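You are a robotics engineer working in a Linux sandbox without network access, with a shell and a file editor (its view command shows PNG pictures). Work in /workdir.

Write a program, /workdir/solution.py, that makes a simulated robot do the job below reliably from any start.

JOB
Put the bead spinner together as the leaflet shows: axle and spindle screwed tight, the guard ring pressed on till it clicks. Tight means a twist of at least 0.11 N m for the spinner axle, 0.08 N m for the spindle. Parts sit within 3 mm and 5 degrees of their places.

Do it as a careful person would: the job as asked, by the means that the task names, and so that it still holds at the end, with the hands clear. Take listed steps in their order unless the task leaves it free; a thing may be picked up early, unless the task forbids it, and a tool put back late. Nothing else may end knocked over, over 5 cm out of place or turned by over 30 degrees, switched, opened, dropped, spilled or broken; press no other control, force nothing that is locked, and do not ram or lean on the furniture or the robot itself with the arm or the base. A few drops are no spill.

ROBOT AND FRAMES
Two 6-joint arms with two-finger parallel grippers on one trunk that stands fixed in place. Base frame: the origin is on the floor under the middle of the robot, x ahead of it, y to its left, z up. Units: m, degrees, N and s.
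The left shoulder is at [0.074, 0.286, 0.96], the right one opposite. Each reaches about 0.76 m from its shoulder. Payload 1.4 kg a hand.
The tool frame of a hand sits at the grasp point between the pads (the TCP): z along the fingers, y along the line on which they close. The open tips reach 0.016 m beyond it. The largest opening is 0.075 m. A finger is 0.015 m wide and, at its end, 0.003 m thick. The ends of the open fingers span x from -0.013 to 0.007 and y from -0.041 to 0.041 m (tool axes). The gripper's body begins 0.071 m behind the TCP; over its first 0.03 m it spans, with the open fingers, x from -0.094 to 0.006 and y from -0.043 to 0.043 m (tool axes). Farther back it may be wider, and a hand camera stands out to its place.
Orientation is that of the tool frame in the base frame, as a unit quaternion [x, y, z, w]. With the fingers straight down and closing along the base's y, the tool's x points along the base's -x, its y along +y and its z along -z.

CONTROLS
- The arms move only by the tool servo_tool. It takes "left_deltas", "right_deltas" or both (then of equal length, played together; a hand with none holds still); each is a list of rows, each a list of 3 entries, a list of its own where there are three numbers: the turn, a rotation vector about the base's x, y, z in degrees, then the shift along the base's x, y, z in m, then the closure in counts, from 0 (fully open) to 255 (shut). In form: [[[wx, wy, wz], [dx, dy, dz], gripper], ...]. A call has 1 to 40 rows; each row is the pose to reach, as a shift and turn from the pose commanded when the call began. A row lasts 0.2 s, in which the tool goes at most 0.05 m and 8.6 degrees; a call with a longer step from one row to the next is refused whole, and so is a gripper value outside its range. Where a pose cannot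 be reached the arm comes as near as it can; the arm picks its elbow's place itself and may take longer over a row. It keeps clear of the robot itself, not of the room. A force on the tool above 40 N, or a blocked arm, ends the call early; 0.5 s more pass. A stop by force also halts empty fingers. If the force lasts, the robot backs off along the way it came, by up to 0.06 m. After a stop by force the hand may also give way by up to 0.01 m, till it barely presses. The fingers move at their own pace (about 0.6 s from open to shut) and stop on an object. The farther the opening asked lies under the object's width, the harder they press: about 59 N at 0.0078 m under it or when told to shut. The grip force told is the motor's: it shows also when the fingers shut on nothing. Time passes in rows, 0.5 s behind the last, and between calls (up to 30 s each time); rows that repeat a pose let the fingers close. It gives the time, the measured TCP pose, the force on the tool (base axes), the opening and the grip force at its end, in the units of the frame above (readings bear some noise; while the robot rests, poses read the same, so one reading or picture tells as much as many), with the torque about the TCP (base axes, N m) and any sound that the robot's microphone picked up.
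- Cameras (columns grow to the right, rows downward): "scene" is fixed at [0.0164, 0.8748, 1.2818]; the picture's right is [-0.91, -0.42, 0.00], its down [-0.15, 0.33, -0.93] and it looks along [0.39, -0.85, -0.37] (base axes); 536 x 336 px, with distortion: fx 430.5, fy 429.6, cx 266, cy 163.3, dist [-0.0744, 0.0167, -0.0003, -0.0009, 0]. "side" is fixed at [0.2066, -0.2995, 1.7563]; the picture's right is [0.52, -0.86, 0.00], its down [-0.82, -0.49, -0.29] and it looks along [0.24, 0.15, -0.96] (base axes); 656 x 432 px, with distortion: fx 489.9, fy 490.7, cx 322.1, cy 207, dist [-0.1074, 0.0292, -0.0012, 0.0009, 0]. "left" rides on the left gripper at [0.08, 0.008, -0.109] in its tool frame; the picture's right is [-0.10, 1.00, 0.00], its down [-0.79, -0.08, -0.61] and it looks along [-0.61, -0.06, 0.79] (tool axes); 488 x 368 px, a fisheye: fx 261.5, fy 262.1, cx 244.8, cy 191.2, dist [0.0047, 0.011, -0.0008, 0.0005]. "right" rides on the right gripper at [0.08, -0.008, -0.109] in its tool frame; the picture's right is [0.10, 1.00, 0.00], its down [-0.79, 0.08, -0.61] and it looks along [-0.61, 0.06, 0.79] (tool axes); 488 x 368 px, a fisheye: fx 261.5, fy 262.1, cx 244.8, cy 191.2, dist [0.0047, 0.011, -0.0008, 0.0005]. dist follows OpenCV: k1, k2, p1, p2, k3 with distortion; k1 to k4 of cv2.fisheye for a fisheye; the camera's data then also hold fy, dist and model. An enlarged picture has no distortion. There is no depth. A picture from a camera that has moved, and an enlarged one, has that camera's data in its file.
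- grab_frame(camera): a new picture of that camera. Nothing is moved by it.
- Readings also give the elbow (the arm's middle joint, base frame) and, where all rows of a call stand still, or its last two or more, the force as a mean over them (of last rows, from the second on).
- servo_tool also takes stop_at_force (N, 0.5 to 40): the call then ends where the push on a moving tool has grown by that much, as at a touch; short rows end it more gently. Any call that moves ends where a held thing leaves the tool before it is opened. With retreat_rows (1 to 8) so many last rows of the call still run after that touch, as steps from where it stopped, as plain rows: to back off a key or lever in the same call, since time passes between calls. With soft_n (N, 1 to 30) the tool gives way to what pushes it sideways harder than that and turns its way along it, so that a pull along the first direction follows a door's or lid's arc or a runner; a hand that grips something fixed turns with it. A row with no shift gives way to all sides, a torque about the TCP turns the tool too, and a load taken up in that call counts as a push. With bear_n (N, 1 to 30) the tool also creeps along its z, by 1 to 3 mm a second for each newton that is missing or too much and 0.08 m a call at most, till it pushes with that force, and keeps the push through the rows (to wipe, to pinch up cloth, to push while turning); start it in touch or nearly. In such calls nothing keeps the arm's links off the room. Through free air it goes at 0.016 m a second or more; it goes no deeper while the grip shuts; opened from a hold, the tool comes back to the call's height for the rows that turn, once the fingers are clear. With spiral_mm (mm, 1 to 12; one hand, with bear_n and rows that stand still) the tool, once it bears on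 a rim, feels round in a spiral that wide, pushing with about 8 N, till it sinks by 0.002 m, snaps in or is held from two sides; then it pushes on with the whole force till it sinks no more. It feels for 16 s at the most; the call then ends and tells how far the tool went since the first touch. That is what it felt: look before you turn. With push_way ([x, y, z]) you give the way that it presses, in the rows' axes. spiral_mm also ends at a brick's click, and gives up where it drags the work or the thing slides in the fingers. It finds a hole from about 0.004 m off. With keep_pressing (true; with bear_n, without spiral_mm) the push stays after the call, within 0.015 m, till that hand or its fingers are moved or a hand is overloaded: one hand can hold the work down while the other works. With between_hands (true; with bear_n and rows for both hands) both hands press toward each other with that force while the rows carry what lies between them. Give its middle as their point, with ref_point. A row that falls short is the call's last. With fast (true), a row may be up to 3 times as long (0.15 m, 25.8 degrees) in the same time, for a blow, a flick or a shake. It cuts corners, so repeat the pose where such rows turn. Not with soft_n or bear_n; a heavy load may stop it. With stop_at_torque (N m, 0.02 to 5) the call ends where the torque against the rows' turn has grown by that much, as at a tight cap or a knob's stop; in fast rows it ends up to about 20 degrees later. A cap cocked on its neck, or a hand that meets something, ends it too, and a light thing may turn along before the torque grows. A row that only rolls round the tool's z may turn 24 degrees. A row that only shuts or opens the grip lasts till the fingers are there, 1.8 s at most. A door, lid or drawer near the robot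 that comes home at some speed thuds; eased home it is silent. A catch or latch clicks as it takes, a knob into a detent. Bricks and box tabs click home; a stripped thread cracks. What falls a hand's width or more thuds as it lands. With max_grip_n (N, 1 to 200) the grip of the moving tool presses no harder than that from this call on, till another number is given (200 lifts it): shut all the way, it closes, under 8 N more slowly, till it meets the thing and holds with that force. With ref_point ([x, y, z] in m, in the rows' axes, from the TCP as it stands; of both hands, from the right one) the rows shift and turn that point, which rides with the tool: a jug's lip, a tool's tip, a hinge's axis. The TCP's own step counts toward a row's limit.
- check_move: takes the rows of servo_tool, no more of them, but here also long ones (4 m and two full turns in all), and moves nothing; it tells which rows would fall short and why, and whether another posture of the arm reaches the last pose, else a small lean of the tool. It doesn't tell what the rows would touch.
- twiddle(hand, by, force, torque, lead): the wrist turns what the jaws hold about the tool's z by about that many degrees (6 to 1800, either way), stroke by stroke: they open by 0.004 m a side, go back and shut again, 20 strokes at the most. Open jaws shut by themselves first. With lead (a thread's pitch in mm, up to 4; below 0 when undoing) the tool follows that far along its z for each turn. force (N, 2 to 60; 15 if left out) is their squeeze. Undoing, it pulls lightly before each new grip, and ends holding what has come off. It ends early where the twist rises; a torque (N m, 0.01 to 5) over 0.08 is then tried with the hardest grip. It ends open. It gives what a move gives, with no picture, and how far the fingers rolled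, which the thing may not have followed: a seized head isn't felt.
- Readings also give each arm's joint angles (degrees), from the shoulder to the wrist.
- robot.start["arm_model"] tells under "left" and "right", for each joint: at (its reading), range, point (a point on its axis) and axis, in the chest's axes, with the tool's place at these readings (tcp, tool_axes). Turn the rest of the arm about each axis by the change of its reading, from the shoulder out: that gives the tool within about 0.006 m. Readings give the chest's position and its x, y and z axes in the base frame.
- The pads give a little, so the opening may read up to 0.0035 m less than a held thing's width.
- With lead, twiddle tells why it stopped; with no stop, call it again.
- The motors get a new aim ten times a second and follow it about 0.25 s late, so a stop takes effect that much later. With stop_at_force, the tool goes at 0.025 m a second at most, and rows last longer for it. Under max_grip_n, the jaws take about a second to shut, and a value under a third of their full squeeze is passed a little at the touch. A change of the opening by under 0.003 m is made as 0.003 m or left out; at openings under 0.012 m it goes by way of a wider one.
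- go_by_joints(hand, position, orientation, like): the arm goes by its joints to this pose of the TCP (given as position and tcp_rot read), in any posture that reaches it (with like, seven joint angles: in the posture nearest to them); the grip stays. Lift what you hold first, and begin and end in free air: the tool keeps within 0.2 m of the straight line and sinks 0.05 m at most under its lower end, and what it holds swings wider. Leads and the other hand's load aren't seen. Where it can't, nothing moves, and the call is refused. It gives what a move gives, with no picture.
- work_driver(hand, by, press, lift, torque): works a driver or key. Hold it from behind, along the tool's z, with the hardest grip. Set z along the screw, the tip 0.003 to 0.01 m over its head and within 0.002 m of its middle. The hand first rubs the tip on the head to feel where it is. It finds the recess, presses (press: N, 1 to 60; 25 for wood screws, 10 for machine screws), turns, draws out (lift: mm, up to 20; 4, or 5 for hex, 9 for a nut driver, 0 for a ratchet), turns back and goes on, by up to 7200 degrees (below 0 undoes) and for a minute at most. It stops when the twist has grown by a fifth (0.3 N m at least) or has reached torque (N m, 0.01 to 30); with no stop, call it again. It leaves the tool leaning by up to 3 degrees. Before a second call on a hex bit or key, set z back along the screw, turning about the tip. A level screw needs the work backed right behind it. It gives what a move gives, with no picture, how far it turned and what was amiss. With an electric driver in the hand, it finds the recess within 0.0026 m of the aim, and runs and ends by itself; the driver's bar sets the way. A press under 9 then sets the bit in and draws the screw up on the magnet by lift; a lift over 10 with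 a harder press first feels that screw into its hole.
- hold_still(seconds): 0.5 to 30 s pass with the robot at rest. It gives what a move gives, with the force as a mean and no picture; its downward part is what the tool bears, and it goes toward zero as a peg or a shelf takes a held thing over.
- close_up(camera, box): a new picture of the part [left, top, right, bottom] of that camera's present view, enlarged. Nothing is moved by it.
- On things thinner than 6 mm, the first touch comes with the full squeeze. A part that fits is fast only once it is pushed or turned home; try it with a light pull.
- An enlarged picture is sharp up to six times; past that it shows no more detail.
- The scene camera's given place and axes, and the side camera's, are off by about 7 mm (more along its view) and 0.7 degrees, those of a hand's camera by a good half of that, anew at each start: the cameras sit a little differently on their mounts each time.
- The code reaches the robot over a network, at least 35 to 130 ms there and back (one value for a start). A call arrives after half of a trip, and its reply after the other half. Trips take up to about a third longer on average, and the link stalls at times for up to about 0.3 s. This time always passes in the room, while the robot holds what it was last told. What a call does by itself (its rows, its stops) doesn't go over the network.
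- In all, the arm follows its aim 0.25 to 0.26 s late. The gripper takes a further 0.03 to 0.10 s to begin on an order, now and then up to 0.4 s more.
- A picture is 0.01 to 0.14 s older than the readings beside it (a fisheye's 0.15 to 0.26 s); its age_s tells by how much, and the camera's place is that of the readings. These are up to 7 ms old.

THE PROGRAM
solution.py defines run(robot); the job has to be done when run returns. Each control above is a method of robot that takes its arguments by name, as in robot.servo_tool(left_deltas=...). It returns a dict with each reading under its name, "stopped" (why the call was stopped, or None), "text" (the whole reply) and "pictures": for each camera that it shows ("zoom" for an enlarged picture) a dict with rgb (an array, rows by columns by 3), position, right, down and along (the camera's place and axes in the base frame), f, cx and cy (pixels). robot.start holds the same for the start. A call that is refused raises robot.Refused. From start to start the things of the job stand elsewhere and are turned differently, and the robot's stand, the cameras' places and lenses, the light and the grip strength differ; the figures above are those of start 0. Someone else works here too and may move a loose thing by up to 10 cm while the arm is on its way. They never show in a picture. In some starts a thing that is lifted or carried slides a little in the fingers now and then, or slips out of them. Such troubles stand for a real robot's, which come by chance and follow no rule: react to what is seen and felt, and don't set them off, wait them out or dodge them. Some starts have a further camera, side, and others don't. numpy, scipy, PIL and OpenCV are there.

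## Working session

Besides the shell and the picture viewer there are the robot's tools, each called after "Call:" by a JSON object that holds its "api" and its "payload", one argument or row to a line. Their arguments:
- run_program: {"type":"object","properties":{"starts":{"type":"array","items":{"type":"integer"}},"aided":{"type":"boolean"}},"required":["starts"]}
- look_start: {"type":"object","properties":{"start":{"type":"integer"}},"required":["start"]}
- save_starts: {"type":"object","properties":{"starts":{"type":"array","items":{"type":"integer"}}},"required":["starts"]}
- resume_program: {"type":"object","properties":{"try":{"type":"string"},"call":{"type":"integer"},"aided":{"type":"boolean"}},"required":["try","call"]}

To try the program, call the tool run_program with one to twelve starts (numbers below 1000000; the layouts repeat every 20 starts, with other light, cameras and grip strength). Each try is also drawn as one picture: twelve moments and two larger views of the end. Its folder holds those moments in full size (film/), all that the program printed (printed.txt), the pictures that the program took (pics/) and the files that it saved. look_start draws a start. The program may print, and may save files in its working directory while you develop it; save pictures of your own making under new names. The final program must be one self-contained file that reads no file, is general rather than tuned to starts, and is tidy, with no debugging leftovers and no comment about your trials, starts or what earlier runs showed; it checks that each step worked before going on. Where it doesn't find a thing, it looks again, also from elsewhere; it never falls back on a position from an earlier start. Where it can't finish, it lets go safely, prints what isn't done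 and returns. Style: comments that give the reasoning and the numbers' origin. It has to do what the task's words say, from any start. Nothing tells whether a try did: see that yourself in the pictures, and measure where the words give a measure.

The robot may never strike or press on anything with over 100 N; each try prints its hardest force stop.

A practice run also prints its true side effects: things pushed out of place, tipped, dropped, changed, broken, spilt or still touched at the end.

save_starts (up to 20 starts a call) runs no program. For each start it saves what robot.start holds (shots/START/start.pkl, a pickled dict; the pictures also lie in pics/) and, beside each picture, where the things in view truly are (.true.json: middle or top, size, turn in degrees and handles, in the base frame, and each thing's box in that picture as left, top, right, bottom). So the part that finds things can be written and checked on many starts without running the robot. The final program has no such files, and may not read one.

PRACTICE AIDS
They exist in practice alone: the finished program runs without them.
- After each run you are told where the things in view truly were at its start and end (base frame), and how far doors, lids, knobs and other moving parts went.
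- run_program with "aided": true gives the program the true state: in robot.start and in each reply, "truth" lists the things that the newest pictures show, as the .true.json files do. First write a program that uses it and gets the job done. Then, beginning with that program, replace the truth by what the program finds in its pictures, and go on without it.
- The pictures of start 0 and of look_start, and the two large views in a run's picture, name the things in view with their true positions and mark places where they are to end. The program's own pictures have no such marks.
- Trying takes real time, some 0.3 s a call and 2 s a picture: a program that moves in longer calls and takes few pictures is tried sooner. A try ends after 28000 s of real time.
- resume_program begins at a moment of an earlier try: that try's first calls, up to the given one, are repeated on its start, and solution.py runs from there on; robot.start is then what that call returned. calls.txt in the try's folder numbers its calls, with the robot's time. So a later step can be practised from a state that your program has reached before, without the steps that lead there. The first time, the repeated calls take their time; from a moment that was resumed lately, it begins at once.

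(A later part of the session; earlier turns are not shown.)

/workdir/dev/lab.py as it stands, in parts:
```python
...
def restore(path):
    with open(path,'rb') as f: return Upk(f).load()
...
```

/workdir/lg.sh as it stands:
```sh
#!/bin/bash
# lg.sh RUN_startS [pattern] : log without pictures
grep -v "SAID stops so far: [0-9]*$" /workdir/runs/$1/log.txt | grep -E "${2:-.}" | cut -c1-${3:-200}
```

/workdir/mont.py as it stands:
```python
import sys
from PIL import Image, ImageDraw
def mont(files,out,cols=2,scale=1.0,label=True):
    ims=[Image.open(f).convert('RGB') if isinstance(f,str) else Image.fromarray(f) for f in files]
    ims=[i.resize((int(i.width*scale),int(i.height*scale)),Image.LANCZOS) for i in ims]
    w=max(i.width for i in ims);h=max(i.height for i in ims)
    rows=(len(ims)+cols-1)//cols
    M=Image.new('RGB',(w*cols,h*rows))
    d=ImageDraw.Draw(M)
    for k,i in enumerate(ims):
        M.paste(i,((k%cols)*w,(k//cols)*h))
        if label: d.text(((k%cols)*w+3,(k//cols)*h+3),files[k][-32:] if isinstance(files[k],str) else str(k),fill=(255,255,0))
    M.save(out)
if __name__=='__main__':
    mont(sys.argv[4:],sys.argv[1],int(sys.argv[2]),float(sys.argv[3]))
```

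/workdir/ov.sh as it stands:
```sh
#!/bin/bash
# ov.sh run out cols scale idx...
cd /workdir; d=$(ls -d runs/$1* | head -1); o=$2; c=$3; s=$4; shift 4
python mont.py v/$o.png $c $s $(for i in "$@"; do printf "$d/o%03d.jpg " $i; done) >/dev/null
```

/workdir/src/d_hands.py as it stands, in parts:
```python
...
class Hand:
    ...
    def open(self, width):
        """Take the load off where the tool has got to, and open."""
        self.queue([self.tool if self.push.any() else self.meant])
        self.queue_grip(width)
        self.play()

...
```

```bash
cd /workdir && cat dev/lab.py dev/z1.py dev/z2.py dev/off.py dev/t10.py; ls dev; cat tr.py
```

```text
# ---- development helpers
import pickle,time,sys,os,traceback
np.set_printoptions(precision=2,suppress=True,linewidth=170)
def overlay(fits,scale=1,gamma=0.8,view=None):
    v=view or fits[0].view;im=cv2.resize((255*(v.lens['rgb']/255.)**gamma).astype(np.uint8),None,fx=scale,fy=scale,interpolation=cv2.INTER_CUBIC)
    for k,f in enumerate(fits):
        p,uv,n,c=f.outline()
        if len(p)<2: continue
        g,ok=f.edges(uv,n,c,3)
        for u,o,gg in zip(uv,ok,g):
            x,y=(int(round(t)) for t in (u+.5)*scale-.5)
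            cv2.rectangle(im,(x,y),(x+1,y+1),(0,255,255) if o and abs(gg)<1.3 else (255,0,255),-1)
        cv2.putText(im,'%.2f/%d'%(f.support,f.count),(30,28+14*k),0,0.45,(255,255,0),1)
    return im
NPIC=[0];SPY=[]
def keep(im,tag=''):
    im=np.ascontiguousarray(im);cv2.putText(im,tag,(30,14),0,0.45,(255,255,0),1);cv2.imwrite('o%03d.jpg'%NPIC[0],im[...,::-1]);NPIC[0]+=1;return NPIC[0]-1
def mm(d): return np.round(np.array(d)*([1e3]*3+[1]*3)[:len(d)],1)
def log(*a):
    if SPY:
        with open('log.txt','a') as f: print('%4d %6.1f'%(SPY[0].n,SPY[0].t),*a,file=f)
class Spy:
    """wraps the robot: remembers truths and texts"""
    def __init__(s,robot,n=0): SPY[:]=[s];s._r=robot;s.start=robot.start;s.Refused=robot.Refused;s.truth={};s._see(robot.start);s.f=open('replies.txt','w');s.t=robot.start.get('t',0);s.n=n
    def _see(s,r):
        seen={}
        for t in r.get('truth') or []: seen.setdefault(t['name'],[]).append(t)
        s.truth.update(seen);s.seen=seen
    def __getattr__(s,n):
        def call(**k):
            s.n+=1;r=getattr(s._r,n)(**k)
            if r.get('truth'): s._see(r)
            s.t=r.get('t',s.t)
            s.f.write('--- %d %s %s\n%s\n'%(s.n,n,{a:(b if 'deltas' not in a else (len(b),np.round(b[-1][0],1),np.round(np.array(b[-1][1])*1e3,1),b[-1][2])) for a,b in k.items()},r['text'][:1500]));s.f.flush()
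            odd=[l for l in r['text'].split('\n') if not l.startswith(('left_','right_','chest','t:','left joints','right joints','stops so far'))]
            if odd and n in('servo_tool','hold_still'): log('SAID',' | '.join(odd)[:250])
            return r
        return call
def tell(*names):
    r=SPY[0]
    return ' '.join('T:%s %s y%d t%d z%s'%(n[-6:],t['centre'][:2],t['yaw'],t['tilt'],t['foot_top_z'][0]) for n in names for t in r.seen.get(n,[]))
SHAPES={k:v for k,v in list(globals().items()) if k.isupper() and hasattr(v,'outline')}
def shape_name(sh): return next((k for k,v in SHAPES.items() if v is sh),type(sh).__name__)
class Pk(pickle.Pickler):
    def persistent_id(s,o):
        if isinstance(o,Spy): return 'robot'
        if isinstance(o,type) and o.__name__ in globals() and globals()[o.__name__] is o: return 'class:'+o.__name__
        if hasattr(o,'outline') and not isinstance(o,type) and shape_name(o) in SHAPES: return shape_name(o)
class Upk(pickle.Unpickler):
    def persistent_load(s,k): return (SPY[0] if SPY else None) if k=='robot' else globals()[k[6:]] if k.startswith('class:') else SHAPES[k]
def save(o,path,mode='wb'):
    with open(path,mode) as f: Pk(f).dump(o)
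def restore(path):
    with open(path,'rb') as f: return Upk(f).load()
def dump(job,name):
    r=SPY[0];save(dict(job=job,start=r.start,n=r.n),'job_%s.pkl'%name);log('DUMP',name)
def undump(robot,path):
    r=Spy(robot);d=restore(path);r.start=d['start'];r.n=d['n'];fresh={p.name:p for p in kit()}
    for p in d['job'].parts: p.__dict__.update({k:v for k,v in fresh[p.name].__dict__.items() if k not in('place','mounted','proud','fast','base')});p.base=fresh[p.name].base and d['job'].ring
    return d['job']
def record(f,tag):
    if not SPY: return
    v=f.view;k=keep(overlay([f]),tag)
    save(dict(lens=v.lens,tint=v.tint,tool=v.tool,mount=v.mount,opening=v.opening,shape=f.shape,guess=f.guess,spread=np.linalg.inv(f.prior),covers=f.covers,pose=f.pose,support=f.support,truth=SPY[0].seen,tag=tag),'fit%03d.pkl'%k)
    log('  o%03d'%k,tag,'%.2f/%d s%.1f'%(f.support,f.count,f.surprise),mm(difference(f.guess,f.pose)))
def wrap_method(cls,name,after):
    old=getattr(cls,name)
    def new(s,*a,**k):
        r=old(s,*a,**k);after(s,r,*a,**k);return r
    setattr(cls,name,new)
wrap_method(Bench,'look',lambda s,f,hand,shape,*a,**k:record(f,hand.side[0]+' '+shape_name(shape)))
wrap_method(Calibration,'observe',lambda s,r,hand,f:record(f,hand.side[0]+' sight'))
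def _found(s,r,views):
    log('FOUND foot',mm(s.foot[:3,3])[:2],round(s.calibration.state[26]),'rack',None if s.rack is None else mm(s.rack[:3,3])[:2],*['%s %s'%(p.name[-6:],None if p.place is None else (*np.int32(mm(carry(p.place,p.shape.middle))).tolist(),int(bearing_of(p.place[:3,2])),int(angle(p.place[:3,2],Z)))) for p in s.parts if not p.mounted])
    if SPY: save(dict(views=views,job=s,truth=SPY[0].truth),'survey%d.pkl'%s.surveys)
wrap_method(Bench,'find_all',_found)
def _plan(s,r,side,part,tool,*a,**k): log('AT',part.name,side,'hd %d lean %d room %d'%(bearing_of(-tool[:3,0]+tool[:3,2]),angle(tool[:3,2],-Z),joint_room(side,tool)),'miss',mm(difference(r[0].tool,r[0].meant))[:3])
wrap_method(Bench,'approach',_plan)
def _insp(s,r,hand,part): log('INSPECTED',part.name,mm(carry(part.place,part.shape.middle)),int(bearing_of(part.place[:3,2])),int(angle(part.place[:3,2],Z)),tell(TRUE[part.name]))
wrap_method(Bench,'inspect',_insp)
wrap_method(Hand,'shut',lambda s,r,*a:log('shut',s.side,s.opening))
wrap_method(Hand,'twist',lambda s,r,n:log('twist',n,round(r,2),tell('spinner axle' if s.opening>.02 else 'spindle'),tell('spinner foot' if s.opening>.02 else 'spinner bowl')))
def _press(s,r,path,force,at):
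    if s.part or np.array_equal(at,CORNER): log('press',force,'short',mm(carry(s.tool,at)-carry(path[-1],at)))
wrap_method(Hand,'press',_press)
TRUE={'axle':'spinner axle','first bearing':'ball bearing','second bearing':'ball bearing','sleeve':'spacer sleeve','bowl':'spinner bowl','guard ring':'guard ring','spindle':'spindle','needle':'beading needle'}
wrap_method(Bench,'confirm',lambda s,r,hand,part,proud:log('CONFIRMED',part.name,tell(TRUE[part.name],'spinner foot')))
wrap_method(Job,'see_hook',lambda s,r:log('HOOK',round(r,1),'world',round(wrap(r+bearing_of(s.place(s.needle)[:3,0])),1),tell('beading needle','spinner foot')))
wrap_method(Job,'next_needle_move',lambda s,r,h:log('MOVE',r[0],'lean',round(angle(r[1][:3,2],-Z)),r[2:]))
_attempt=Job.attempt
def attempt(s,action,*a):
    def spy(*a):
        try: action(*a)
        except (Trouble,s.robot.Refused) as e: log('TROUBLE',e,[(f.name,f.lineno) for f in traceback.extract_tb(e.__traceback__)][1:]);raise
    return _attempt(s,spy,*a)
Job.attempt=attempt
def drive(job,first=0,last=99,only=None):
    for i,(name,step) in enumerate(job.steps()):
        if first<=i<=last and (only is None or i in only):
            dump(job,str(i));log('STEP',i,name)
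            if not job.do(step): print('FAILED',name);break
    dump(job,'end')
    for hand in job.hands.values(): job.attempt(job.park,hand)
def run(robot): drive(Job(Spy(robot)))

OFFSET,LEVEL=22,11
def run(robot):
    job=undump(robot,'/workdir/runs/035_start%d/job_7.pkl'%(10 if abs(robot.start['t']-541)<5 else 3))
    drive(job,7,9)
# offline helpers
import glob,sys,os,pickle
sys.path.insert(0,'/workdir');os.chdir('/workdir')
for f in sorted(glob.glob('/workdir/src/[a-z]_*.py'))+['/workdir/dev/lab.py']: exec(compile(open(f).read(),f,'exec'))
from mont import mont
def viewof(e): return View(e['lens'],e['tint'],e['tool'],e['mount'],e['opening'])
def refit(path):
    e=restore(path);return Fit(viewof(e),e['shape'],e['guess'],e['spread'],e['covers'])
exec(open('/workdir/dev/off.py').read())
def hd(tool): return '%d/%d'%(bearing_of(-tool[:3,0]+tool[:3,2]),angle(tool[:3,2],-Z))
for s in sys.argv[1:]:
    j=restore('v/job%s.pkl'%s);out=[];t0=time.time()
    for p in j.parts:
        if p is j.needle:
            try:
                hook=bearing_of(j.rack[:3,0])+200;m=j.next_needle_move(hook);out.append('N %s l%d %s'%(m[0][0],angle(m[1][:3,2],-Z),np.round(m[2:],1)))
            except Trouble as e: out.append('N '+str(e))
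            break
        b=j.ways_to_fetch(p)(p.place);out.append('%s %s'%(p.name[:3],'NONE' if b is None else '%s %.1f %s'%(b[1][0],b[0],hd(b[2]))));p.mounted=True
        if p in(j.axle,j.spindle):
            r=j.space(p).longest_stroke(j.hands,j.place(p),[grip((0,0,37 if p is j.axle else 51),l,(0,0,9)) for l in(20,35,50)],.028,130);out[-1]+=' S%s%d %.1f'%(r[1][0],r[3],r[0])
    print(s,' | '.join(out),round(time.time()-t0))
base.py
body.py
cal.py
cal2.py
dbg.py
e1.py
e2.py
e3.py
e4.py
e5.py
fing.py
fing2.py
fit.py
kin.py
lab.py
off.py
p3.py
p4.py
plot.py
prof.py
prof2.py
proto.py
reach.py
t.py
t1.py
t10.py
t11.py
t12.py
t13.py
t2.py
t3.py
t4.py
t5.py
t6.py
t7.py
t8.py
t9.py
x1.py
x10.py
x11.py
x12.py
x13.py
x14.py
x15.py
x16.py
x17.py
x18.py
x19.py
x2.py
x3.py
x4.py
x5.py
x6.py
x7.py
x8.py
x9.py
y1.py
y2.py
z1.py
z2.py
import pickle,json,glob
for s in range(20):
    st=pickle.load(open(f'shots/{s}/start.pkl','rb'))
    th={}
    print('---',s,list(st['pictures'].keys()), st['left_position'],st['right_position'], st['chest position'], st['chest axes'][0])
    seen=[]
    for f in glob.glob(f'shots/{s}/pics/*.true.json'):
        for t in json.load(open(f))['things']:
            k=(t['name'],tuple(t['centre']))
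            if k not in th: th[k]=t
    for k,t in sorted(th.items()):
        if any(n in k[0] for n in ['spin','bear','spacer','needle','guard']):
            print('   ',t['name'],t['centre'],t['size'],t['yaw'],t['tilt'],t['foot_top_z'])
    print('    others:',sorted(set(k[0] for k in th if not any(n in k[0] for n in ['spin','bear','spacer','needle','guard']))))
```

```bash
cd /workdir && ls runs | tail -12; for s in 17 0 12 6; do echo == $s; ./lg.sh 040_start$s . 230 | grep -v "sight" | head -30; done
```

```text
035_start10
035_start3
035_start7
036_start10
037_start10
038_start10
039_start10
040_start0
040_start12
040_start17
040_start6
040_start7
== 17
   0    0.0 DUMP 0
   0    0.0 STEP 0 find the parts
  16   29.1 FOUND foot [552.6 -26.7] -92 rack [ 516.5 -184. ] axle (483, -282, 753, 53, 89) earing (423, -182, 768, 0, 0) sleeve (466, -184, 773, 0, 0) earing (508, -184, 768, 0, 0) bowl (586, 133, 769, 0, 0) d ring (412, 53, 752,
  16   29.1 DUMP 1
  16   29.1 STEP 1 screw the axle in
  18   52.0 INSPECTED axle [ 484.3 -283.6  753. ] 50 89 T:r axle [0.488, -0.278] y70 t90 z0.74
  18   52.0 TROUBLE no arm has room at the axle [('screw_in_axle', 1698), ('mount', 1637), ('holder_of', 1625), ('fetch', 1491), ('lay_ready', 1486), ('lay_anew', 1525), ('cheapest', 1207)]
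  21   58.6 INSPECTED axle [ 484.4 -283.4  753. ] 50 89 T:r axle [0.488, -0.278] y70 t90 z0.74
  21   58.6 TROUBLE no arm has room at the axle [('screw_in_axle', 1698), ('mount', 1637), ('holder_of', 1625), ('fetch', 1491), ('lay_ready', 1486), ('lay_anew', 1525), ('cheapest', 1207)]
  24   65.8 INSPECTED axle [ 483.5 -283.4  753. ] 50 89 T:r axle [0.488, -0.278] y70 t90 z0.74
  24   65.8 TROUBLE no arm has room at the axle [('screw_in_axle', 1698), ('mount', 1637), ('holder_of', 1625), ('fetch', 1491), ('lay_ready', 1486), ('lay_anew', 1525), ('cheapest', 1207)]
  27   72.6 INSPECTED axle [ 484.4 -283.1  753. ] 50 89 T:r axle [0.488, -0.278] y70 t90 z0.74
  27   72.6 TROUBLE no arm has room at the axle [('screw_in_axle', 1698), ('mount', 1637), ('holder_of', 1625), ('fetch', 1491), ('lay_ready', 1486), ('lay_anew', 1525), ('cheapest', 1207)]
  30   79.8 INSPECTED axle [ 483.7 -282.6  753. ] 50 89 T:r axle [0.488, -0.278] y70 t90 z0.74
  30   79.8 TROUBLE no arm has room at the axle [('screw_in_axle', 1698), ('mount', 1637), ('holder_of', 1625), ('fetch', 1491), ('lay_ready', 1486), ('lay_anew', 1525), ('cheapest', 1207)]
  33   86.5 INSPECTED axle [ 484.2 -281.1  753. ] 51 89 T:r axle [0.488, -0.278] y70 t90 z0.74
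  33   86.5 TROUBLE no arm has room at the axle [('screw_in_axle', 1698), ('mount', 1637), ('holder_of', 1625), ('fetch', 1491), ('lay_ready', 1486), ('lay_anew', 1525), ('cheapest', 1207)]
  34   90.8 DUMP end
== 0
   0    0.0 DUMP 0
   0    0.0 STEP 0 find the parts
  16   27.9 FOUND foot [558.5 -81.7] -90 rack [ 494.2 -248.3] axle (563, -367, 753, 101, 89) earing (403, -238, 768, 0, 0) sleeve (445, -243, 773, 0, 0) earing (486, -245, 768, 0, 0) bowl (556, 103, 769, 0, 0) d ring (405, 104, 75
  16   27.9 DUMP 1
  16   27.9 STEP 1 screw the axle in
  18   52.2 INSPECTED axle [ 565.2 -365.7  753. ] 101 89 T:r axle [0.556, -0.364] y120 t90 z0.74
  18   52.2 TROUBLE no arm has room at the axle [('screw_in_axle', 1698), ('mount', 1637), ('holder_of', 1625), ('fetch', 1491), ('lay_ready', 1486), ('lay_anew', 1525), ('cheapest', 1207)]
  21   58.2 INSPECTED axle [ 564.3 -364.2  753. ] 101 89 T:r axle [0.556, -0.364] y120 t90 z0.74
  21   58.2 TROUBLE no arm has room at the axle [('screw_in_axle', 1698), ('mount', 1637), ('holder_of', 1625), ('fetch', 1491), ('lay_ready', 1486), ('lay_anew', 1525), ('cheapest', 1207)]
  24   64.1 INSPECTED axle [ 564.1 -364.   753. ] 101 89 T:r axle [0.556, -0.364] y120 t90 z0.74
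  24   64.1 TROUBLE no arm has room at the axle [('screw_in_axle', 1698), ('mount', 1637), ('holder_of', 1625), ('fetch', 1491), ('lay_ready', 1486), ('lay_anew', 1525), ('cheapest', 1207)]
  27   71.1 INSPECTED axle [ 564.2 -363.8  753. ] 101 89 T:r axle [0.556, -0.364] y120 t90 z0.74
  27   71.1 TROUBLE no arm has room at the axle [('screw_in_axle', 1698), ('mount', 1637), ('holder_of', 1625), ('fetch', 1491), ('lay_ready', 1486), ('lay_anew', 1525), ('cheapest', 1207)]
  30   77.2 INSPECTED axle [ 563.8 -363.9  753. ] 101 89 T:r axle [0.556, -0.364] y120 t90 z0.74
  30   77.2 TROUBLE no arm has room at the axle [('screw_in_axle', 1698), ('mount', 1637), ('holder_of', 1625), ('fetch', 1491), ('lay_ready', 1486), ('lay_anew', 1525), ('cheapest', 1207)]
  33   84.1 INSPECTED axle [ 563.9 -364.   753. ] 101 89 T:r axle [0.556, -0.364] y120 t90 z0.74
  33   84.1 TROUBLE no arm has room at the axle [('screw_in_axle', 1698), ('mount', 1637), ('holder_of', 1625), ('fetch', 1491), ('lay_ready', 1486), ('lay_anew', 1525), ('cheapest', 1207)]
  34   88.5 DUMP end
== 12
   0    0.0 DUMP 0
   0    0.0 STEP 0 find the parts
  16   28.0 FOUND foot [559.3  27.1] -93 rack [ 511.1 -127.8] axle (472, -213, 753, 52, 89) earing (420, -128, 768, 0, 0) sleeve (463, -127, 773, 0, 0) earing (500, -130, 768, 0, 0) bowl (453, 233, 769, 0, 0) d ring (413, 90, 752,
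  16   28.0 DUMP 1
  16   28.0 STEP 1 screw the axle in
  18   54.0 INSPECTED axle [ 471.1 -214.8  753. ] 54 89 T:r axle [0.48, -0.21] y72 t90 z0.74
  18   54.0 TROUBLE no arm has room at the axle [('screw_in_axle', 1698), ('mount', 1637), ('holder_of', 1625), ('fetch', 1491), ('lay_ready', 1486), ('lay_anew', 1525), ('cheapest', 1207)]
  21   60.2 INSPECTED axle [ 470.9 -214.5  753. ] 54 89 T:r axle [0.48, -0.21] y72 t90 z0.74
  21   60.2 TROUBLE no arm has room at the axle [('screw_in_axle', 1698), ('mount', 1637), ('holder_of', 1625), ('fetch', 1491), ('lay_ready', 1486), ('lay_anew', 1525), ('cheapest', 1207)]
  24   66.2 INSPECTED axle [ 470.9 -214.4  753. ] 54 89 T:r axle [0.48, -0.21] y72 t90 z0.74
  24   66.2 TROUBLE no arm has room at the axle [('screw_in_axle', 1698), ('mount', 1637), ('holder_of', 1625), ('fetch', 1491), ('lay_ready', 1486), ('lay_anew', 1525), ('cheapest', 1207)]
  27   73.3 INSPECTED axle [ 470.9 -213.9  753. ] 54 89 T:r axle [0.48, -0.21] y72 t90 z0.74
  27   73.3 TROUBLE no arm has room at the axle [('screw_in_axle', 1698), ('mount', 1637), ('holder_of', 1625), ('fetch', 1491), ('lay_ready', 1486), ('lay_anew', 1525), ('cheapest', 1207)]
  30   80.2 INSPECTED axle [ 470.8 -213.2  753. ] 54 89 T:r axle [0.48, -0.21] y72 t90 z0.74
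  30   80.2 TROUBLE no arm has room at the axle [('screw_in_axle', 1698), ('mount', 1637), ('holder_of', 1625), ('fetch', 1491), ('lay_ready', 1486), ('lay_anew', 1525), ('cheapest', 1207)]
  33   87.2 INSPECTED axle [ 470.5 -213.   753. ] 55 89 T:r axle [0.48, -0.21] y72 t90 z0.74
  33   87.2 TROUBLE no arm has room at the axle [('screw_in_axle', 1698), ('mount', 1637), ('holder_of', 1625), ('fetch', 1491), ('lay_ready', 1486), ('lay_anew', 1525), ('cheapest', 1207)]
  34   91.7 DUMP end
== 6
   0    0.0 DUMP 0
   0    0.0 STEP 0 find the parts
  16   28.7 FOUND foot [ 411.9 -108.4] -87 rack [ 375.6 -276.8] axle (307, -204, 773, -36, 89) earing (282, -282, 768, 0, 0) sleeve (326, -277, 773, 0, 0) earing (370, -277, 768, 0, 0) bowl (364, 69, 769, 0, 0) d ring (273, -83, 7
  16   28.7 DUMP 1
  16   28.7 STEP 1 screw the axle in
  18   53.4 TROUBLE the axle is not where it should be [('screw_in_axle', 1698), ('mount', 1637), ('holder_of', 1625), ('fetch', 1491), ('lay_ready', 1482), ('new', 1979), ('inspect', 1356), ('lose', 1432)]
  33   83.4 FOUND foot [ 413.2 -106.6] -87 rack [ 378.1 -275.5] axle (292, -223, 753, -77, 89) earing (286, -275, 768, 0, 0) sleeve (330, -273, 773, 0, 0) earing (371, -274, 768, 0, 0) bowl (365, 69, 769, 0, 0) d ring (275, -85, 7
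  35  109.4 INSPECTED axle [ 292.2 -220.8  750.4] -75 104 T:r axle [0.283, -0.22] y40 t105 z0.726
  35  109.4 TROUBLE no arm has room at the axle [('screw_in_axle', 1698), ('mount', 1637), ('holder_of', 1625), ('fetch', 1491), ('lay_ready', 1486), ('lay_anew', 1525), ('cheapest', 1207)]
  38  116.8 INSPECTED axle [ 292.1 -221.5  750.4] -75 104 T:r axle [0.283, -0.22] y40 t105 z0.726
  38  116.8 TROUBLE no arm has room at the axle [('screw_in_axle', 1698), ('mount', 1637), ('holder_of', 1625), ('fetch', 1491), ('lay_ready', 1486), ('lay_anew', 1525), ('cheapest', 1207)]
  41  123.7 INSPECTED axle [ 292.2 -221.4  750.4] -75 104 T:r axle [0.283, -0.22] y40 t105 z0.726
  41  123.7 TROUBLE no arm has room at the axle [('screw_in_axle', 1698), ('mount', 1637), ('holder_of', 1625), ('fetch', 1491), ('lay_ready', 1486), ('lay_anew', 1525), ('cheapest', 1207)]
  44  131.8 INSPECTED axle [ 292.3 -221.   750.4] -75 104 T:r axle [0.283, -0.22] y40 t105 z0.726
  44  131.8 TROUBLE no arm has room at the axle [('screw_in_axle', 1698), ('mount', 1637), ('holder_of', 1625), ('fetch', 1491), ('lay_ready', 1486), ('lay_anew', 1525), ('cheapest', 1207)]
  47  139.8 INSPECTED axle [ 292.3 -221.   750.4] -75 104 T:r axle [0.283, -0.22] y40 t105 z0.726
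  47  139.8 TROUBLE no arm has room at the axle [('screw_in_axle', 1698), ('mount', 1637), ('holder_of', 1625), ('fetch', 1491), ('lay_ready', 1486), ('lay_anew', 1525), ('cheapest', 1207)]
  48  144.7 DUMP end
```

```bash
cd /workdir && ./lg.sh 040_start7 . 230 | awk '/STEP 7/,0' | head -120
```

```text
 252  474.2 STEP 7 press the guard ring on
 256  483.1   o068 l RING 0.94/332 s0.6 [ 0.7  0.1 -1.2  0.3  0.2 -0. ]
 258  484.8   o069 l RING 0.95/352 s0.5 [ 0.2 -0.2 -0.3  0.3  0.3 -0. ]
 259  486.8 AT guard ring left hd -59 lean 25 room 50 miss [ 0.4 -0.5  0.4]
 260  489.1 shut left 0.0029
 262  491.5   o070 l RING 0.89/293 s2.0 [ 2.4 -3.2  0.8  0.   0.1  1.2]
 264  495.3   o071 l sight 0.97/65 s0.5 [ 0.1 -0.1 -0.   0.   0.  -0. ]
 265  495.3   o072 l RING 0.97/306 s0.4 [-0.1  0.4  0.   0.1 -0.  -0.2]
 267  496.8   o073 l BOWL 0.95/199 s1.7 [-0.5  0.5 -0.   0.7  0.4  0. ]
 268  496.8   o074 l RING 0.97/309 s0.2 [-0.  -0.1 -0.   0.  -0.   0. ]
 273  501.8   o075 l BOWL 0.87/233 s1.1 [ 0.7  0.6  0.4 -0.2 -0.1  0. ]
 278  508.0 press 1.5 short [-0.2  1.3 -0.6]
 281  511.8   o076 l sight 0.96/48 s0.8 [ 0.1  0.1 -0.   0.   0.   0.1]
 282  511.8   o077 l RING 0.95/380 s0.8 [-1.   0.9  0.4  0.2  0.3 -0. ]
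 282  511.8 CONFIRMED guard ring T:d ring [0.511, 0.074] y-86 t0 z0.803 T:r foot [0.51, 0.097] y95 t0 z0.74
 286  520.5   o078 l RING 0.92/397 s1.0 [-5.2  3.5 -0.7 -0.1  0.4 -0. ]
 288  522.3   o079 l RING 0.87/434 s0.4 [ 0.6  0.1  0.  -0.1  0.3 -0. ]
 289  524.4 AT guard ring left hd 84 lean 5 room 12 miss [ 0.   0.5 -1.2]
 290  526.0 press 2 short [-0.4  0.8 -1.2]
 291  527.0 press 4 short [-0.2  1.3 -2.2]
 292  528.0 press 6 short [-0.4  1.7 -2.9]
 293  529.0 press 8 short [-0.6  2.1 -3.6]
 294  530.1 press 10 short [-0.9  1.8 -4.5]
 295  531.2 press 12 short [-1.8  2.5 -5.8]
 296  532.2 press 14 short [-1.   3.2 -6.2]
 297  533.2 press 16 short [-0.8  3.8 -6.8]
 298  534.1 press 18 short [-1.3  4.1 -7.5]
 299  535.1 press 20 short [-1.9  4.5 -8.3]
 300  536.1 SAID heard: snap
 300  536.1 press 22 short [ -2.8   4.8 -10.3]
 302  539.3   o080 l sight 0.77/118 s1.5 [-0.4 -0.  -0.1  0.2  0.   0.2]
 303  539.3   o081 l RING 0.90/473 s1.1 [-0.4  1.1  0.1 -0.7 -0.1  0. ]
 303  539.3 CONFIRMED guard ring T:d ring [0.512, 0.074] y-86 t0 z0.802 T:r foot [0.51, 0.097] y95 t0 z0.74
 303  539.3 DUMP 8
 303  539.3 STEP 8 screw the spindle on
 305  544.8 INSPECTED spindle [361.1  62.5 749.8] -124 96 T:pindle [0.365, 0.063] y177 t97 z0.731
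 309  553.5   o082 l SPINDLE 0.89/167 s0.8 [-3.  -2.6 -1.  -0.3  0.2  0.1]
 311  555.1   o083 l SPINDLE 0.85/179 s2.4 [ 0.2  0.6 -1.8 -1.5  1.   0.5]
 312  557.2 AT spindle left hd -124 lean 21 room 43 miss [-0.6 -0.3 -0.6]
 313  559.7 shut left 0.0118
 315  562.1   o084 l SPINDLE 0.92/124 s2.5 [ 1.6 -0.4 -0.6 -0.2 -0.1  0.2]
 318  569.5   o085 l SPINDLE 0.92/130 s0.4 [-0.5  0.  -0.2  0.   0.4  0. ]
 320  572.1   o086 l RING 0.92/146 s1.6 [ 2.4  0.8  0.5 -0.5 -0.3  0. ]
 321  572.1   o087 l SPINDLE 0.94/130 s0.0 [-0.  0. -0.  0.  0.  0.]
 323  573.8   o088 l RING 0.82/239 s1.1 [-0.8  0.1 -0.6 -0.1  0.3 -0. ]
 325  577.1 press 1.5 short [ 0.  -0.3 -0.6]
 329  580.6   o089 l RING 0.67/69 s1.4 [ 9.7  1.5 -0.5 -1.4 -1.3  0. ]
 330  580.6   o090 l SPINDLE 0.99/135 s2.5 [-3.2 -1.8  3.1  0.9 -0.2  0. ]
 330  580.6 TROUBLE the spindle does not sit as it should [('screw_on_spindle', 1765), ('mount', 1647), ('new', 1979), ('confirm', 1606)]
 335  595.8   o091 r SPINDLE 0.99/123 s1.6 [-4.2  3.2 -0.6  1.1 -0.8 -0. ]
 337  597.5   o092 r SPINDLE 0.96/168 s1.4 [-1.2 -0.  -0.7  0.8 -0.9 -0. ]
 338  599.5 AT spindle right hd 59 lean 69 room 58 miss [-0.6 -0.3 -0.2]
 339  601.8 shut right 0.0122
 341  604.1   o093 r SPINDLE 0.90/125 s0.9 [ 0.7  1.5  0.5  2.3 -1.5 -0. ]
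 344  606.0   o094 r SPINDLE 0.88/126 s0.2 [-0.1  0.   0.1 -0.1  0.1  0. ]
 347  609.5   o095 r RING 0.06/163 s1.9 [-2.4 -2.  -1.3 -0.1  0.1 -0. ]
 348  609.5   o096 r SPINDLE 0.90/126 s0.2 [-0.1 -0.2  0.1 -0.2  0.1  0. ]
 353  614.2   o097 r RING 0.10/219 s3.2 [-4.1 -3.6 -2.2 -0.3  0.1  0. ]
 353  614.2 TROUBLE the place for the spindle is not to be seen [('screw_on_spindle', 1765), ('mount', 1643), ('put_in', 1577)]
 353  614.2 TROUBLE no place to lay it down [('recover', 1872), ('put_aside', 1541), ('cheapest', 1207)]
 354  614.2   o098 r SPINDLE 0.90/128 s1.6 [-1.2 -1.   0.1 -1.3  1.5 -0. ]
 357  616.5   o099 r SPINDLE 0.86/125 s6.6 [ 3.6  6.3 -0.1  6.9 -3.9 -0.1]
 358  616.5   o100 r SPINDLE 0.99/74 s0.6 [ 4.5  8.4 -0.1 10.  -5.2 -0.1]
 359  616.5   o101 r SPINDLE 0.95/129 s0.2 [-0.   0.   0.   0.1 -0.2 -0. ]
 364  622.7   o102 r RING 0.19/277 s2.3 [-1.1  4.   1.4 -0.3  0.2  0. ]
 365  622.7   o103 r SPINDLE 0.93/129 s1.6 [ 0.7  1.5 -0.   1.7 -0.8 -0. ]
 370  627.4   o104 r RING 0.22/266 s1.8 [ 2.3  0.8  1.4 -0.  -0.1 -0. ]
 370  627.4 TROUBLE the place for the spindle is not to be seen [('screw_on_spindle', 1765), ('mount', 1643), ('put_in', 1577)]
 371  627.4   o105 r SPINDLE 0.91/127 s2.0 [-1.5 -1.7 -0.  -1.9  1.7  0. ]
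 373  630.2   o106 r sight 0.97/31 s1.3 [-0.2 -0.2  0.1 -0.   0.2 -0.3]
 374  630.2   o107 r SPINDLE 0.91/127 s0.7 [-0.3 -0.3  0.  -0.5  0.6 -0. ]
 379  634.5   o108 r RING 0.22/290 s2.5 [ 2.1 -0.6  1.8  0.   0.3 -0. ]
 380  634.5   o109 r SPINDLE 0.92/128 s0.4 [ 0.3 -0.3  0.  -0.1 -0.1 -0. ]
 385  639.1   o110 r RING 0.24/282 s1.6 [-1.1 -1.3 -0.5 -0.3  0.3 -0. ]
 385  639.1 TROUBLE the place for the spindle is not to be seen [('screw_on_spindle', 1765), ('mount', 1643), ('put_in', 1577)]
 386  641.2 TROUBLE no place to lay it down [('recover', 1872), ('put_aside', 1541), ('cheapest', 1207)]
 387  641.2   o111 r SPINDLE 0.87/128 s1.5 [-0.7 -1.1 -0.4 -1.   1.2 -0.1]
 390  643.4   o112 r SPINDLE 0.88/128 s0.7 [ 0.  -0.6 -0.2 -0.4  0.3 -0. ]
 393  645.8   o113 r RING 0.10/209 s0.9 [-1.2 -1.  -0.5  0.   0.2 -0. ]
 394  645.8   o114 r SPINDLE 0.91/128 s0.2 [-0.1 -0.  -0.1 -0.   0.   0. ]
 399  650.4   o115 r RING 0.42/264 s6.2 [-0.6 12.   2.6 -1.4  0.   0. ]
 399  650.4 TROUBLE the place for the spindle is not to be seen [('screw_on_spindle', 1765), ('mount', 1643), ('put_in', 1577)]
 401  652.4   o116 r SPINDLE 0.94/127 s3.4 [ 2.8  2.8 -0.3  3.1 -2.7  0. ]
 402  652.4   o117 r SPINDLE 0.95/78 s0.3 [ 3.1  4.  -0.3  4.8 -3.6 -0. ]
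 403  652.4   o118 r SPINDLE 0.94/130 s0.1 [ 0.  -0.   0.1  0.1 -0.2 -0. ]
 406  654.7   o119 r SPINDLE 0.91/130 s0.2 [ 0.  -0.   0.  -0.  -0.1  0. ]
 411  659.0   o120 r RING 0.11/282 s1.6 [ 2.1  1.3  1.2 -0.1 -0.1  0. ]
 412  659.0   o121 r SPINDLE 0.88/130 s0.1 [-0.  -0.  -0.1 -0.   0.  -0. ]
 417  663.6   o122 r RING 0.19/276 s2.4 [0.2 3.4 1.8 0.3 0.3 0. ]
 417  663.6 TROUBLE the place for the spindle is not to be seen [('screw_on_spindle', 1765), ('mount', 1643), ('put_in', 1577)]
 417  663.6 TROUBLE no place to lay it down [('recover', 1872), ('put_aside', 1541), ('cheapest', 1207)]
 417  663.6 DUMP end
```

```bash
cd /workdir && ./ov.sh 040_start7 a 3 1 86 88 89 90 92 95 && ls runs/040_start7 | grep -v -E "^(fit|o[0-9])" ; ls runs/040_start7/film
```

```text
calls.txt
film
film.png
job_0.pkl
job_1.pkl
job_2.pkl
job_3.pkl
job_4.pkl
job_5.pkl
job_6.pkl
job_7.pkl
job_8.pkl
job_end.pkl
log.txt
pics
printed.txt
replies.txt
solution.py
survey2.pkl
00_0s.png
01_27s.png
02_75s.png
03_100s.png
04_137s.png
05_173s.png
06_220s.png
07_286s.png
08_354s.png
09_438s.png
10_548s.png
11_670s.png
```

View /workdir/v/a.png

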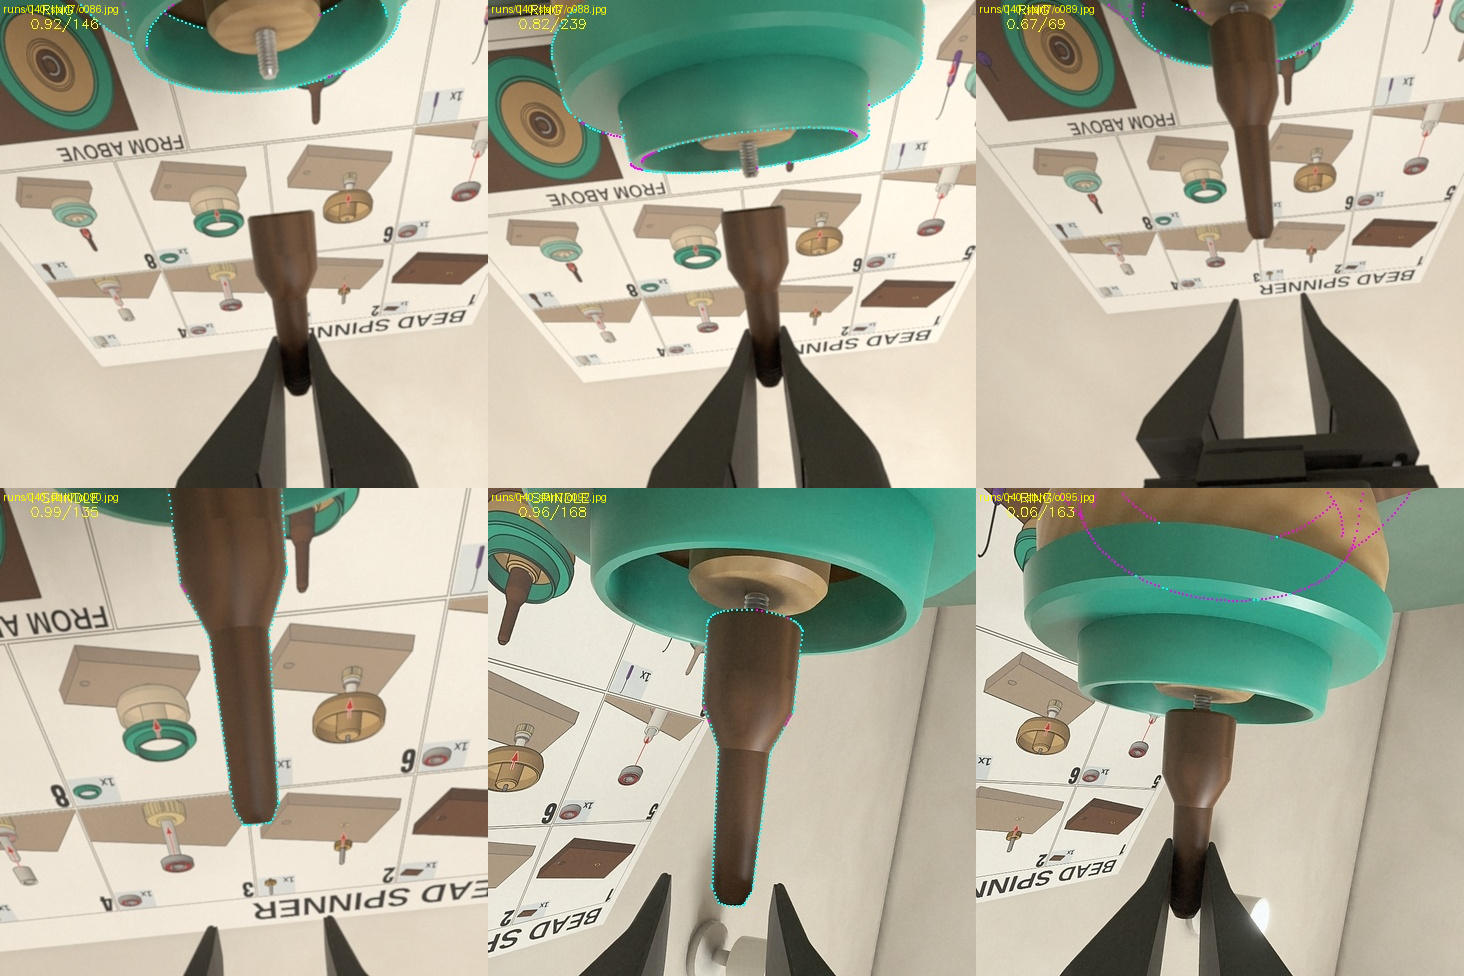

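```bash
cd /workdir && cat > dev/t14.py <<'E'
exec(open('/workdir/dev/off.py').read())
last=None
for f in sorted(glob.glob('runs/%s/fit*.pkl'%sys.argv[1])):
    e=restore(f);t=[(x['centre'],x['tilt'],x['yaw']) for x in e['truth'].get(sys.argv[2],[])]
    if t and t!=last: print(f[-7:-4],e['tag'],t);last=t
E
python dev/t14.py 040_start7 "beading needle"; python dev/t14.py 040_start6 "spinner axle"; python tr.py | grep -E "^---|axle|spindle|spinner foot" | cut -c1-110 | awk '/^---/{printf "\n%s",$2;next}{printf " |%s",$0}' | sed 's/spinner //g; s/   */ /g' | cut -c1-260
```

```text
000 l sight [([0.524, -0.076, 0.796], 0, 104.0)]
028 l BEARING [([0.523, -0.076, 0.796], 0, 103.0)]
052 l BEARING [([0.522, -0.075, 0.796], 0, 103.0)]
000 l sight [([0.283, -0.22, 0.75], 105, 40.0)]

0 | spindle [0.393, -0.148, 0.75] [0.024, 0.024, 0.072] 144.0 97 [0.731, 0.768] | axle [0.556, -0.364, 0.753] [0.026, 0.026, 0.054] 120.0 90 [0.74, 0.766] | foot [0.55, -0.082, 0.75] [0.162, 0.116, 0.021] -90.0 0 [0.74, 0.761]
1 | spindle [0.367, -0.086, 0.75] [0.024, 0.024, 0.072] -90.0 97 [0.731, 0.768] | axle [0.395, 0.003, 0.753] [0.026, 0.026, 0.054] 45.0 90 [0.74, 0.766] | foot [0.51, -0.037, 0.75] [0.162, 0.116, 0.021] -86.0 0 [0.74, 0.761]
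2 | spindle [0.237, -0.042, 0.75] [0.024, 0.024, 0.072] 90.0 97 [0.731, 0.768] | axle [0.324, -0.274, 0.753] [0.026, 0.026, 0.054] 11.0 90 [0.74, 0.766] | foot [0.369, -0.037, 0.75] [0.162, 0.116, 0.021] -72.0 0 [0.74, 0.761]
3 | spindle [0.367, -0.385, 0.75] [0.024, 0.024, 0.072] -109.0 97 [0.731, 0.768] | axle [0.291, -0.169, 0.753] [0.026, 0.026, 0.054] -137.0 90 [0.74, 0.766] | foot [0.446, -0.145, 0.75] [0.162, 0.116, 0.021] -85.0 0 [0.74, 0.761]
4 | spindle [0.388, -0.294, 0.75] [0.024, 0.024, 0.072] 162.0 97 [0.734, 0.766] | axle [0.484, -0.325, 0.753] [0.026, 0.026, 0.054] -15.0 90 [0.74, 0.766] | foot [0.536, -0.102, 0.75] [0.162, 0.116, 0.021] -92.0 0 [0.74, 0.761]
5 | spindle [0.336, -0.152, 0.75] [0.024, 0.024, 0.072] 118.0 97 [0.731, 0.768] | axle [0.422, -0.192, 0.753] [0.026, 0.026, 0.054] 69.0 90 [0.74, 0.766] | foot [0.514, -0.072, 0.75] [0.162, 0.116, 0.021] -90.0 0 [0.74, 0.761]
6 | spindle [0.418, -0.387, 0.75] [0.024, 0.024, 0.072] -169.0 97 [0.734, 0.766] | axle [0.283, -0.22, 0.75] [0.026, 0.026, 0.054] 40.0 105 [0.726, 0.775] | foot [0.404, -0.105, 0.75] [0.162, 0.116, 0.021] -87.0 0 [0.74, 0.761]
7 | spindle [0.365, 0.063, 0.75] [0.024, 0.024, 0.072] 177.0 97 [0.731, 0.768] | axle [0.373, -0.147, 0.753] [0.026, 0.026, 0.054] 137.0 90 [0.74, 0.766] | foot [0.512, 0.093, 0.75] [0.162, 0.116, 0.021] 95.0 0 [0.74, 0.761]
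8 | spindle [0.428, 0.061, 0.75] [0.024, 0.024, 0.072] 167.0 97 [0.731, 0.768] | axle [0.516, -0.21, 0.753] [0.026, 0.026, 0.054] -39.0 90 [0.74, 0.766] | foot [0.562, 0.007, 0.75] [0.162, 0.116, 0.021] -93.0 0 [0.74, 0.761]
9 | spindle [0.381, -0.004, 0.75] [0.024, 0.024, 0.072] -123.0 97 [0.731, 0.768] | axle [0.404, -0.172, 0.753] [0.026, 0.026, 0.054] -36.0 90 [0.74, 0.766] | foot [0.49, 0.054, 0.75] [0.162, 0.116, 0.021] -90.0 0 [0.74, 0.761]
10 | spindle [0.296, -0.159, 0.75] [0.024, 0.024, 0.072] -178.0 97 [0.731, 0.768] | axle [0.335, -0.083, 0.753] [0.026, 0.026, 0.054] -11.0 90 [0.74, 0.766] | foot [0.464, -0.097, 0.75] [0.162, 0.116, 0.021] -87.0 0 [0.74, 0.761]
11 | spindle [0.292, -0.095, 0.75] [0.024, 0.024, 0.072] 106.0 97 [0.731, 0.768] | axle [0.277, -0.007, 0.753] [0.026, 0.026, 0.054] -166.0 90 [0.74, 0.766] | foot [0.417, -0.059, 0.75] [0.162, 0.116, 0.021] -83.0 0 [0.74, 0.761]
12 | spindle [0.413, -0.042, 0.75] [0.024, 0.024, 0.072] -162.0 97 [0.731, 0.768] | axle [0.48, -0.21, 0.753] [0.026, 0.026, 0.054] 72.0 90 [0.74, 0.766] | foot [0.568, 0.029, 0.75] [0.162, 0.116, 0.021] -93.0 0 [0.74, 0.761]
13 | spindle [0.381, -0.051, 0.75] [0.024, 0.024, 0.072] -176.0 97 [0.731, 0.768] | axle [0.481, -0.29, 0.753] [0.026, 0.026, 0.054] -160.0 90 [0.74, 0.766] | foot [0.513, -0.073, 0.75] [0.162, 0.116, 0.021] -90.0 0 [0.74, 0.761]
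14 | spindle [0.393, -0.138, 0.75] [0.024, 0.024, 0.072] -78.0 97 [0.731, 0.768] | axle [0.364, -0.023, 0.753] [0.026, 0.026, 0.054] 105.0 90 [0.74, 0.766] | foot [0.514, -0.091, 0.75] [0.162, 0.116, 0.021] -92.0 0 [0.74, 0.761]
15 | spindle [0.411, 0.015, 0.75] [0.024, 0.024, 0.072] 110.0 97 [0.734, 0.766] | axle [0.411, -0.084, 0.753] [0.026, 0.026, 0.054] 62.0 90 [0.74, 0.766] | foot [0.556, -0.039, 0.75] [0.162, 0.116, 0.021] -87.0 0 [0.74, 0.761]
16 | spindle [0.304, 0.217, 0.75] [0.024, 0.024, 0.072] -172.0 97 [0.731, 0.768] | axle [0.256, -0.023, 0.753] [0.026, 0.026, 0.054] -172.0 90 [0.74, 0.766] | foot [0.419, 0.041, 0.75] [0.162, 0.116, 0.021] -90.0 0 [0.74, 0.761]
17 | spindle [0.498, 0.22, 0.75] [0.024, 0.024, 0.072] 101.0 97 [0.734, 0.766] | axle [0.488, -0.278, 0.753] [0.026, 0.026, 0.054] 70.0 90 [0.74, 0.766] | foot [0.554, -0.022, 0.75] [0.162, 0.116, 0.021] -91.0 0 [0.74, 0.761]
18 | spindle [0.353, 0.008, 0.75] [0.024, 0.024, 0.072] 82.0 97 [0.731, 0.768] | axle [0.393, -0.224, 0.753] [0.026, 0.026, 0.054] -44.0 90 [0.74, 0.766] | foot [0.476, 0.051, 0.75] [0.162, 0.116, 0.021] -90.0 0 [0.74, 0.761]
19 | spindle [0.429, -0.046, 0.75] [0.024, 0.024, 0.072] 139.0 97 [0.731, 0.768] | axle [0.389, -0.361, 0.753] [0.026, 0.026, 0.054] -103.0 90 [0.74, 0.766] | foot [0.567, -0.106, 0.75] [0.162, 0.116, 0.021] -93.0 0 [0.74, 0.761]
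```

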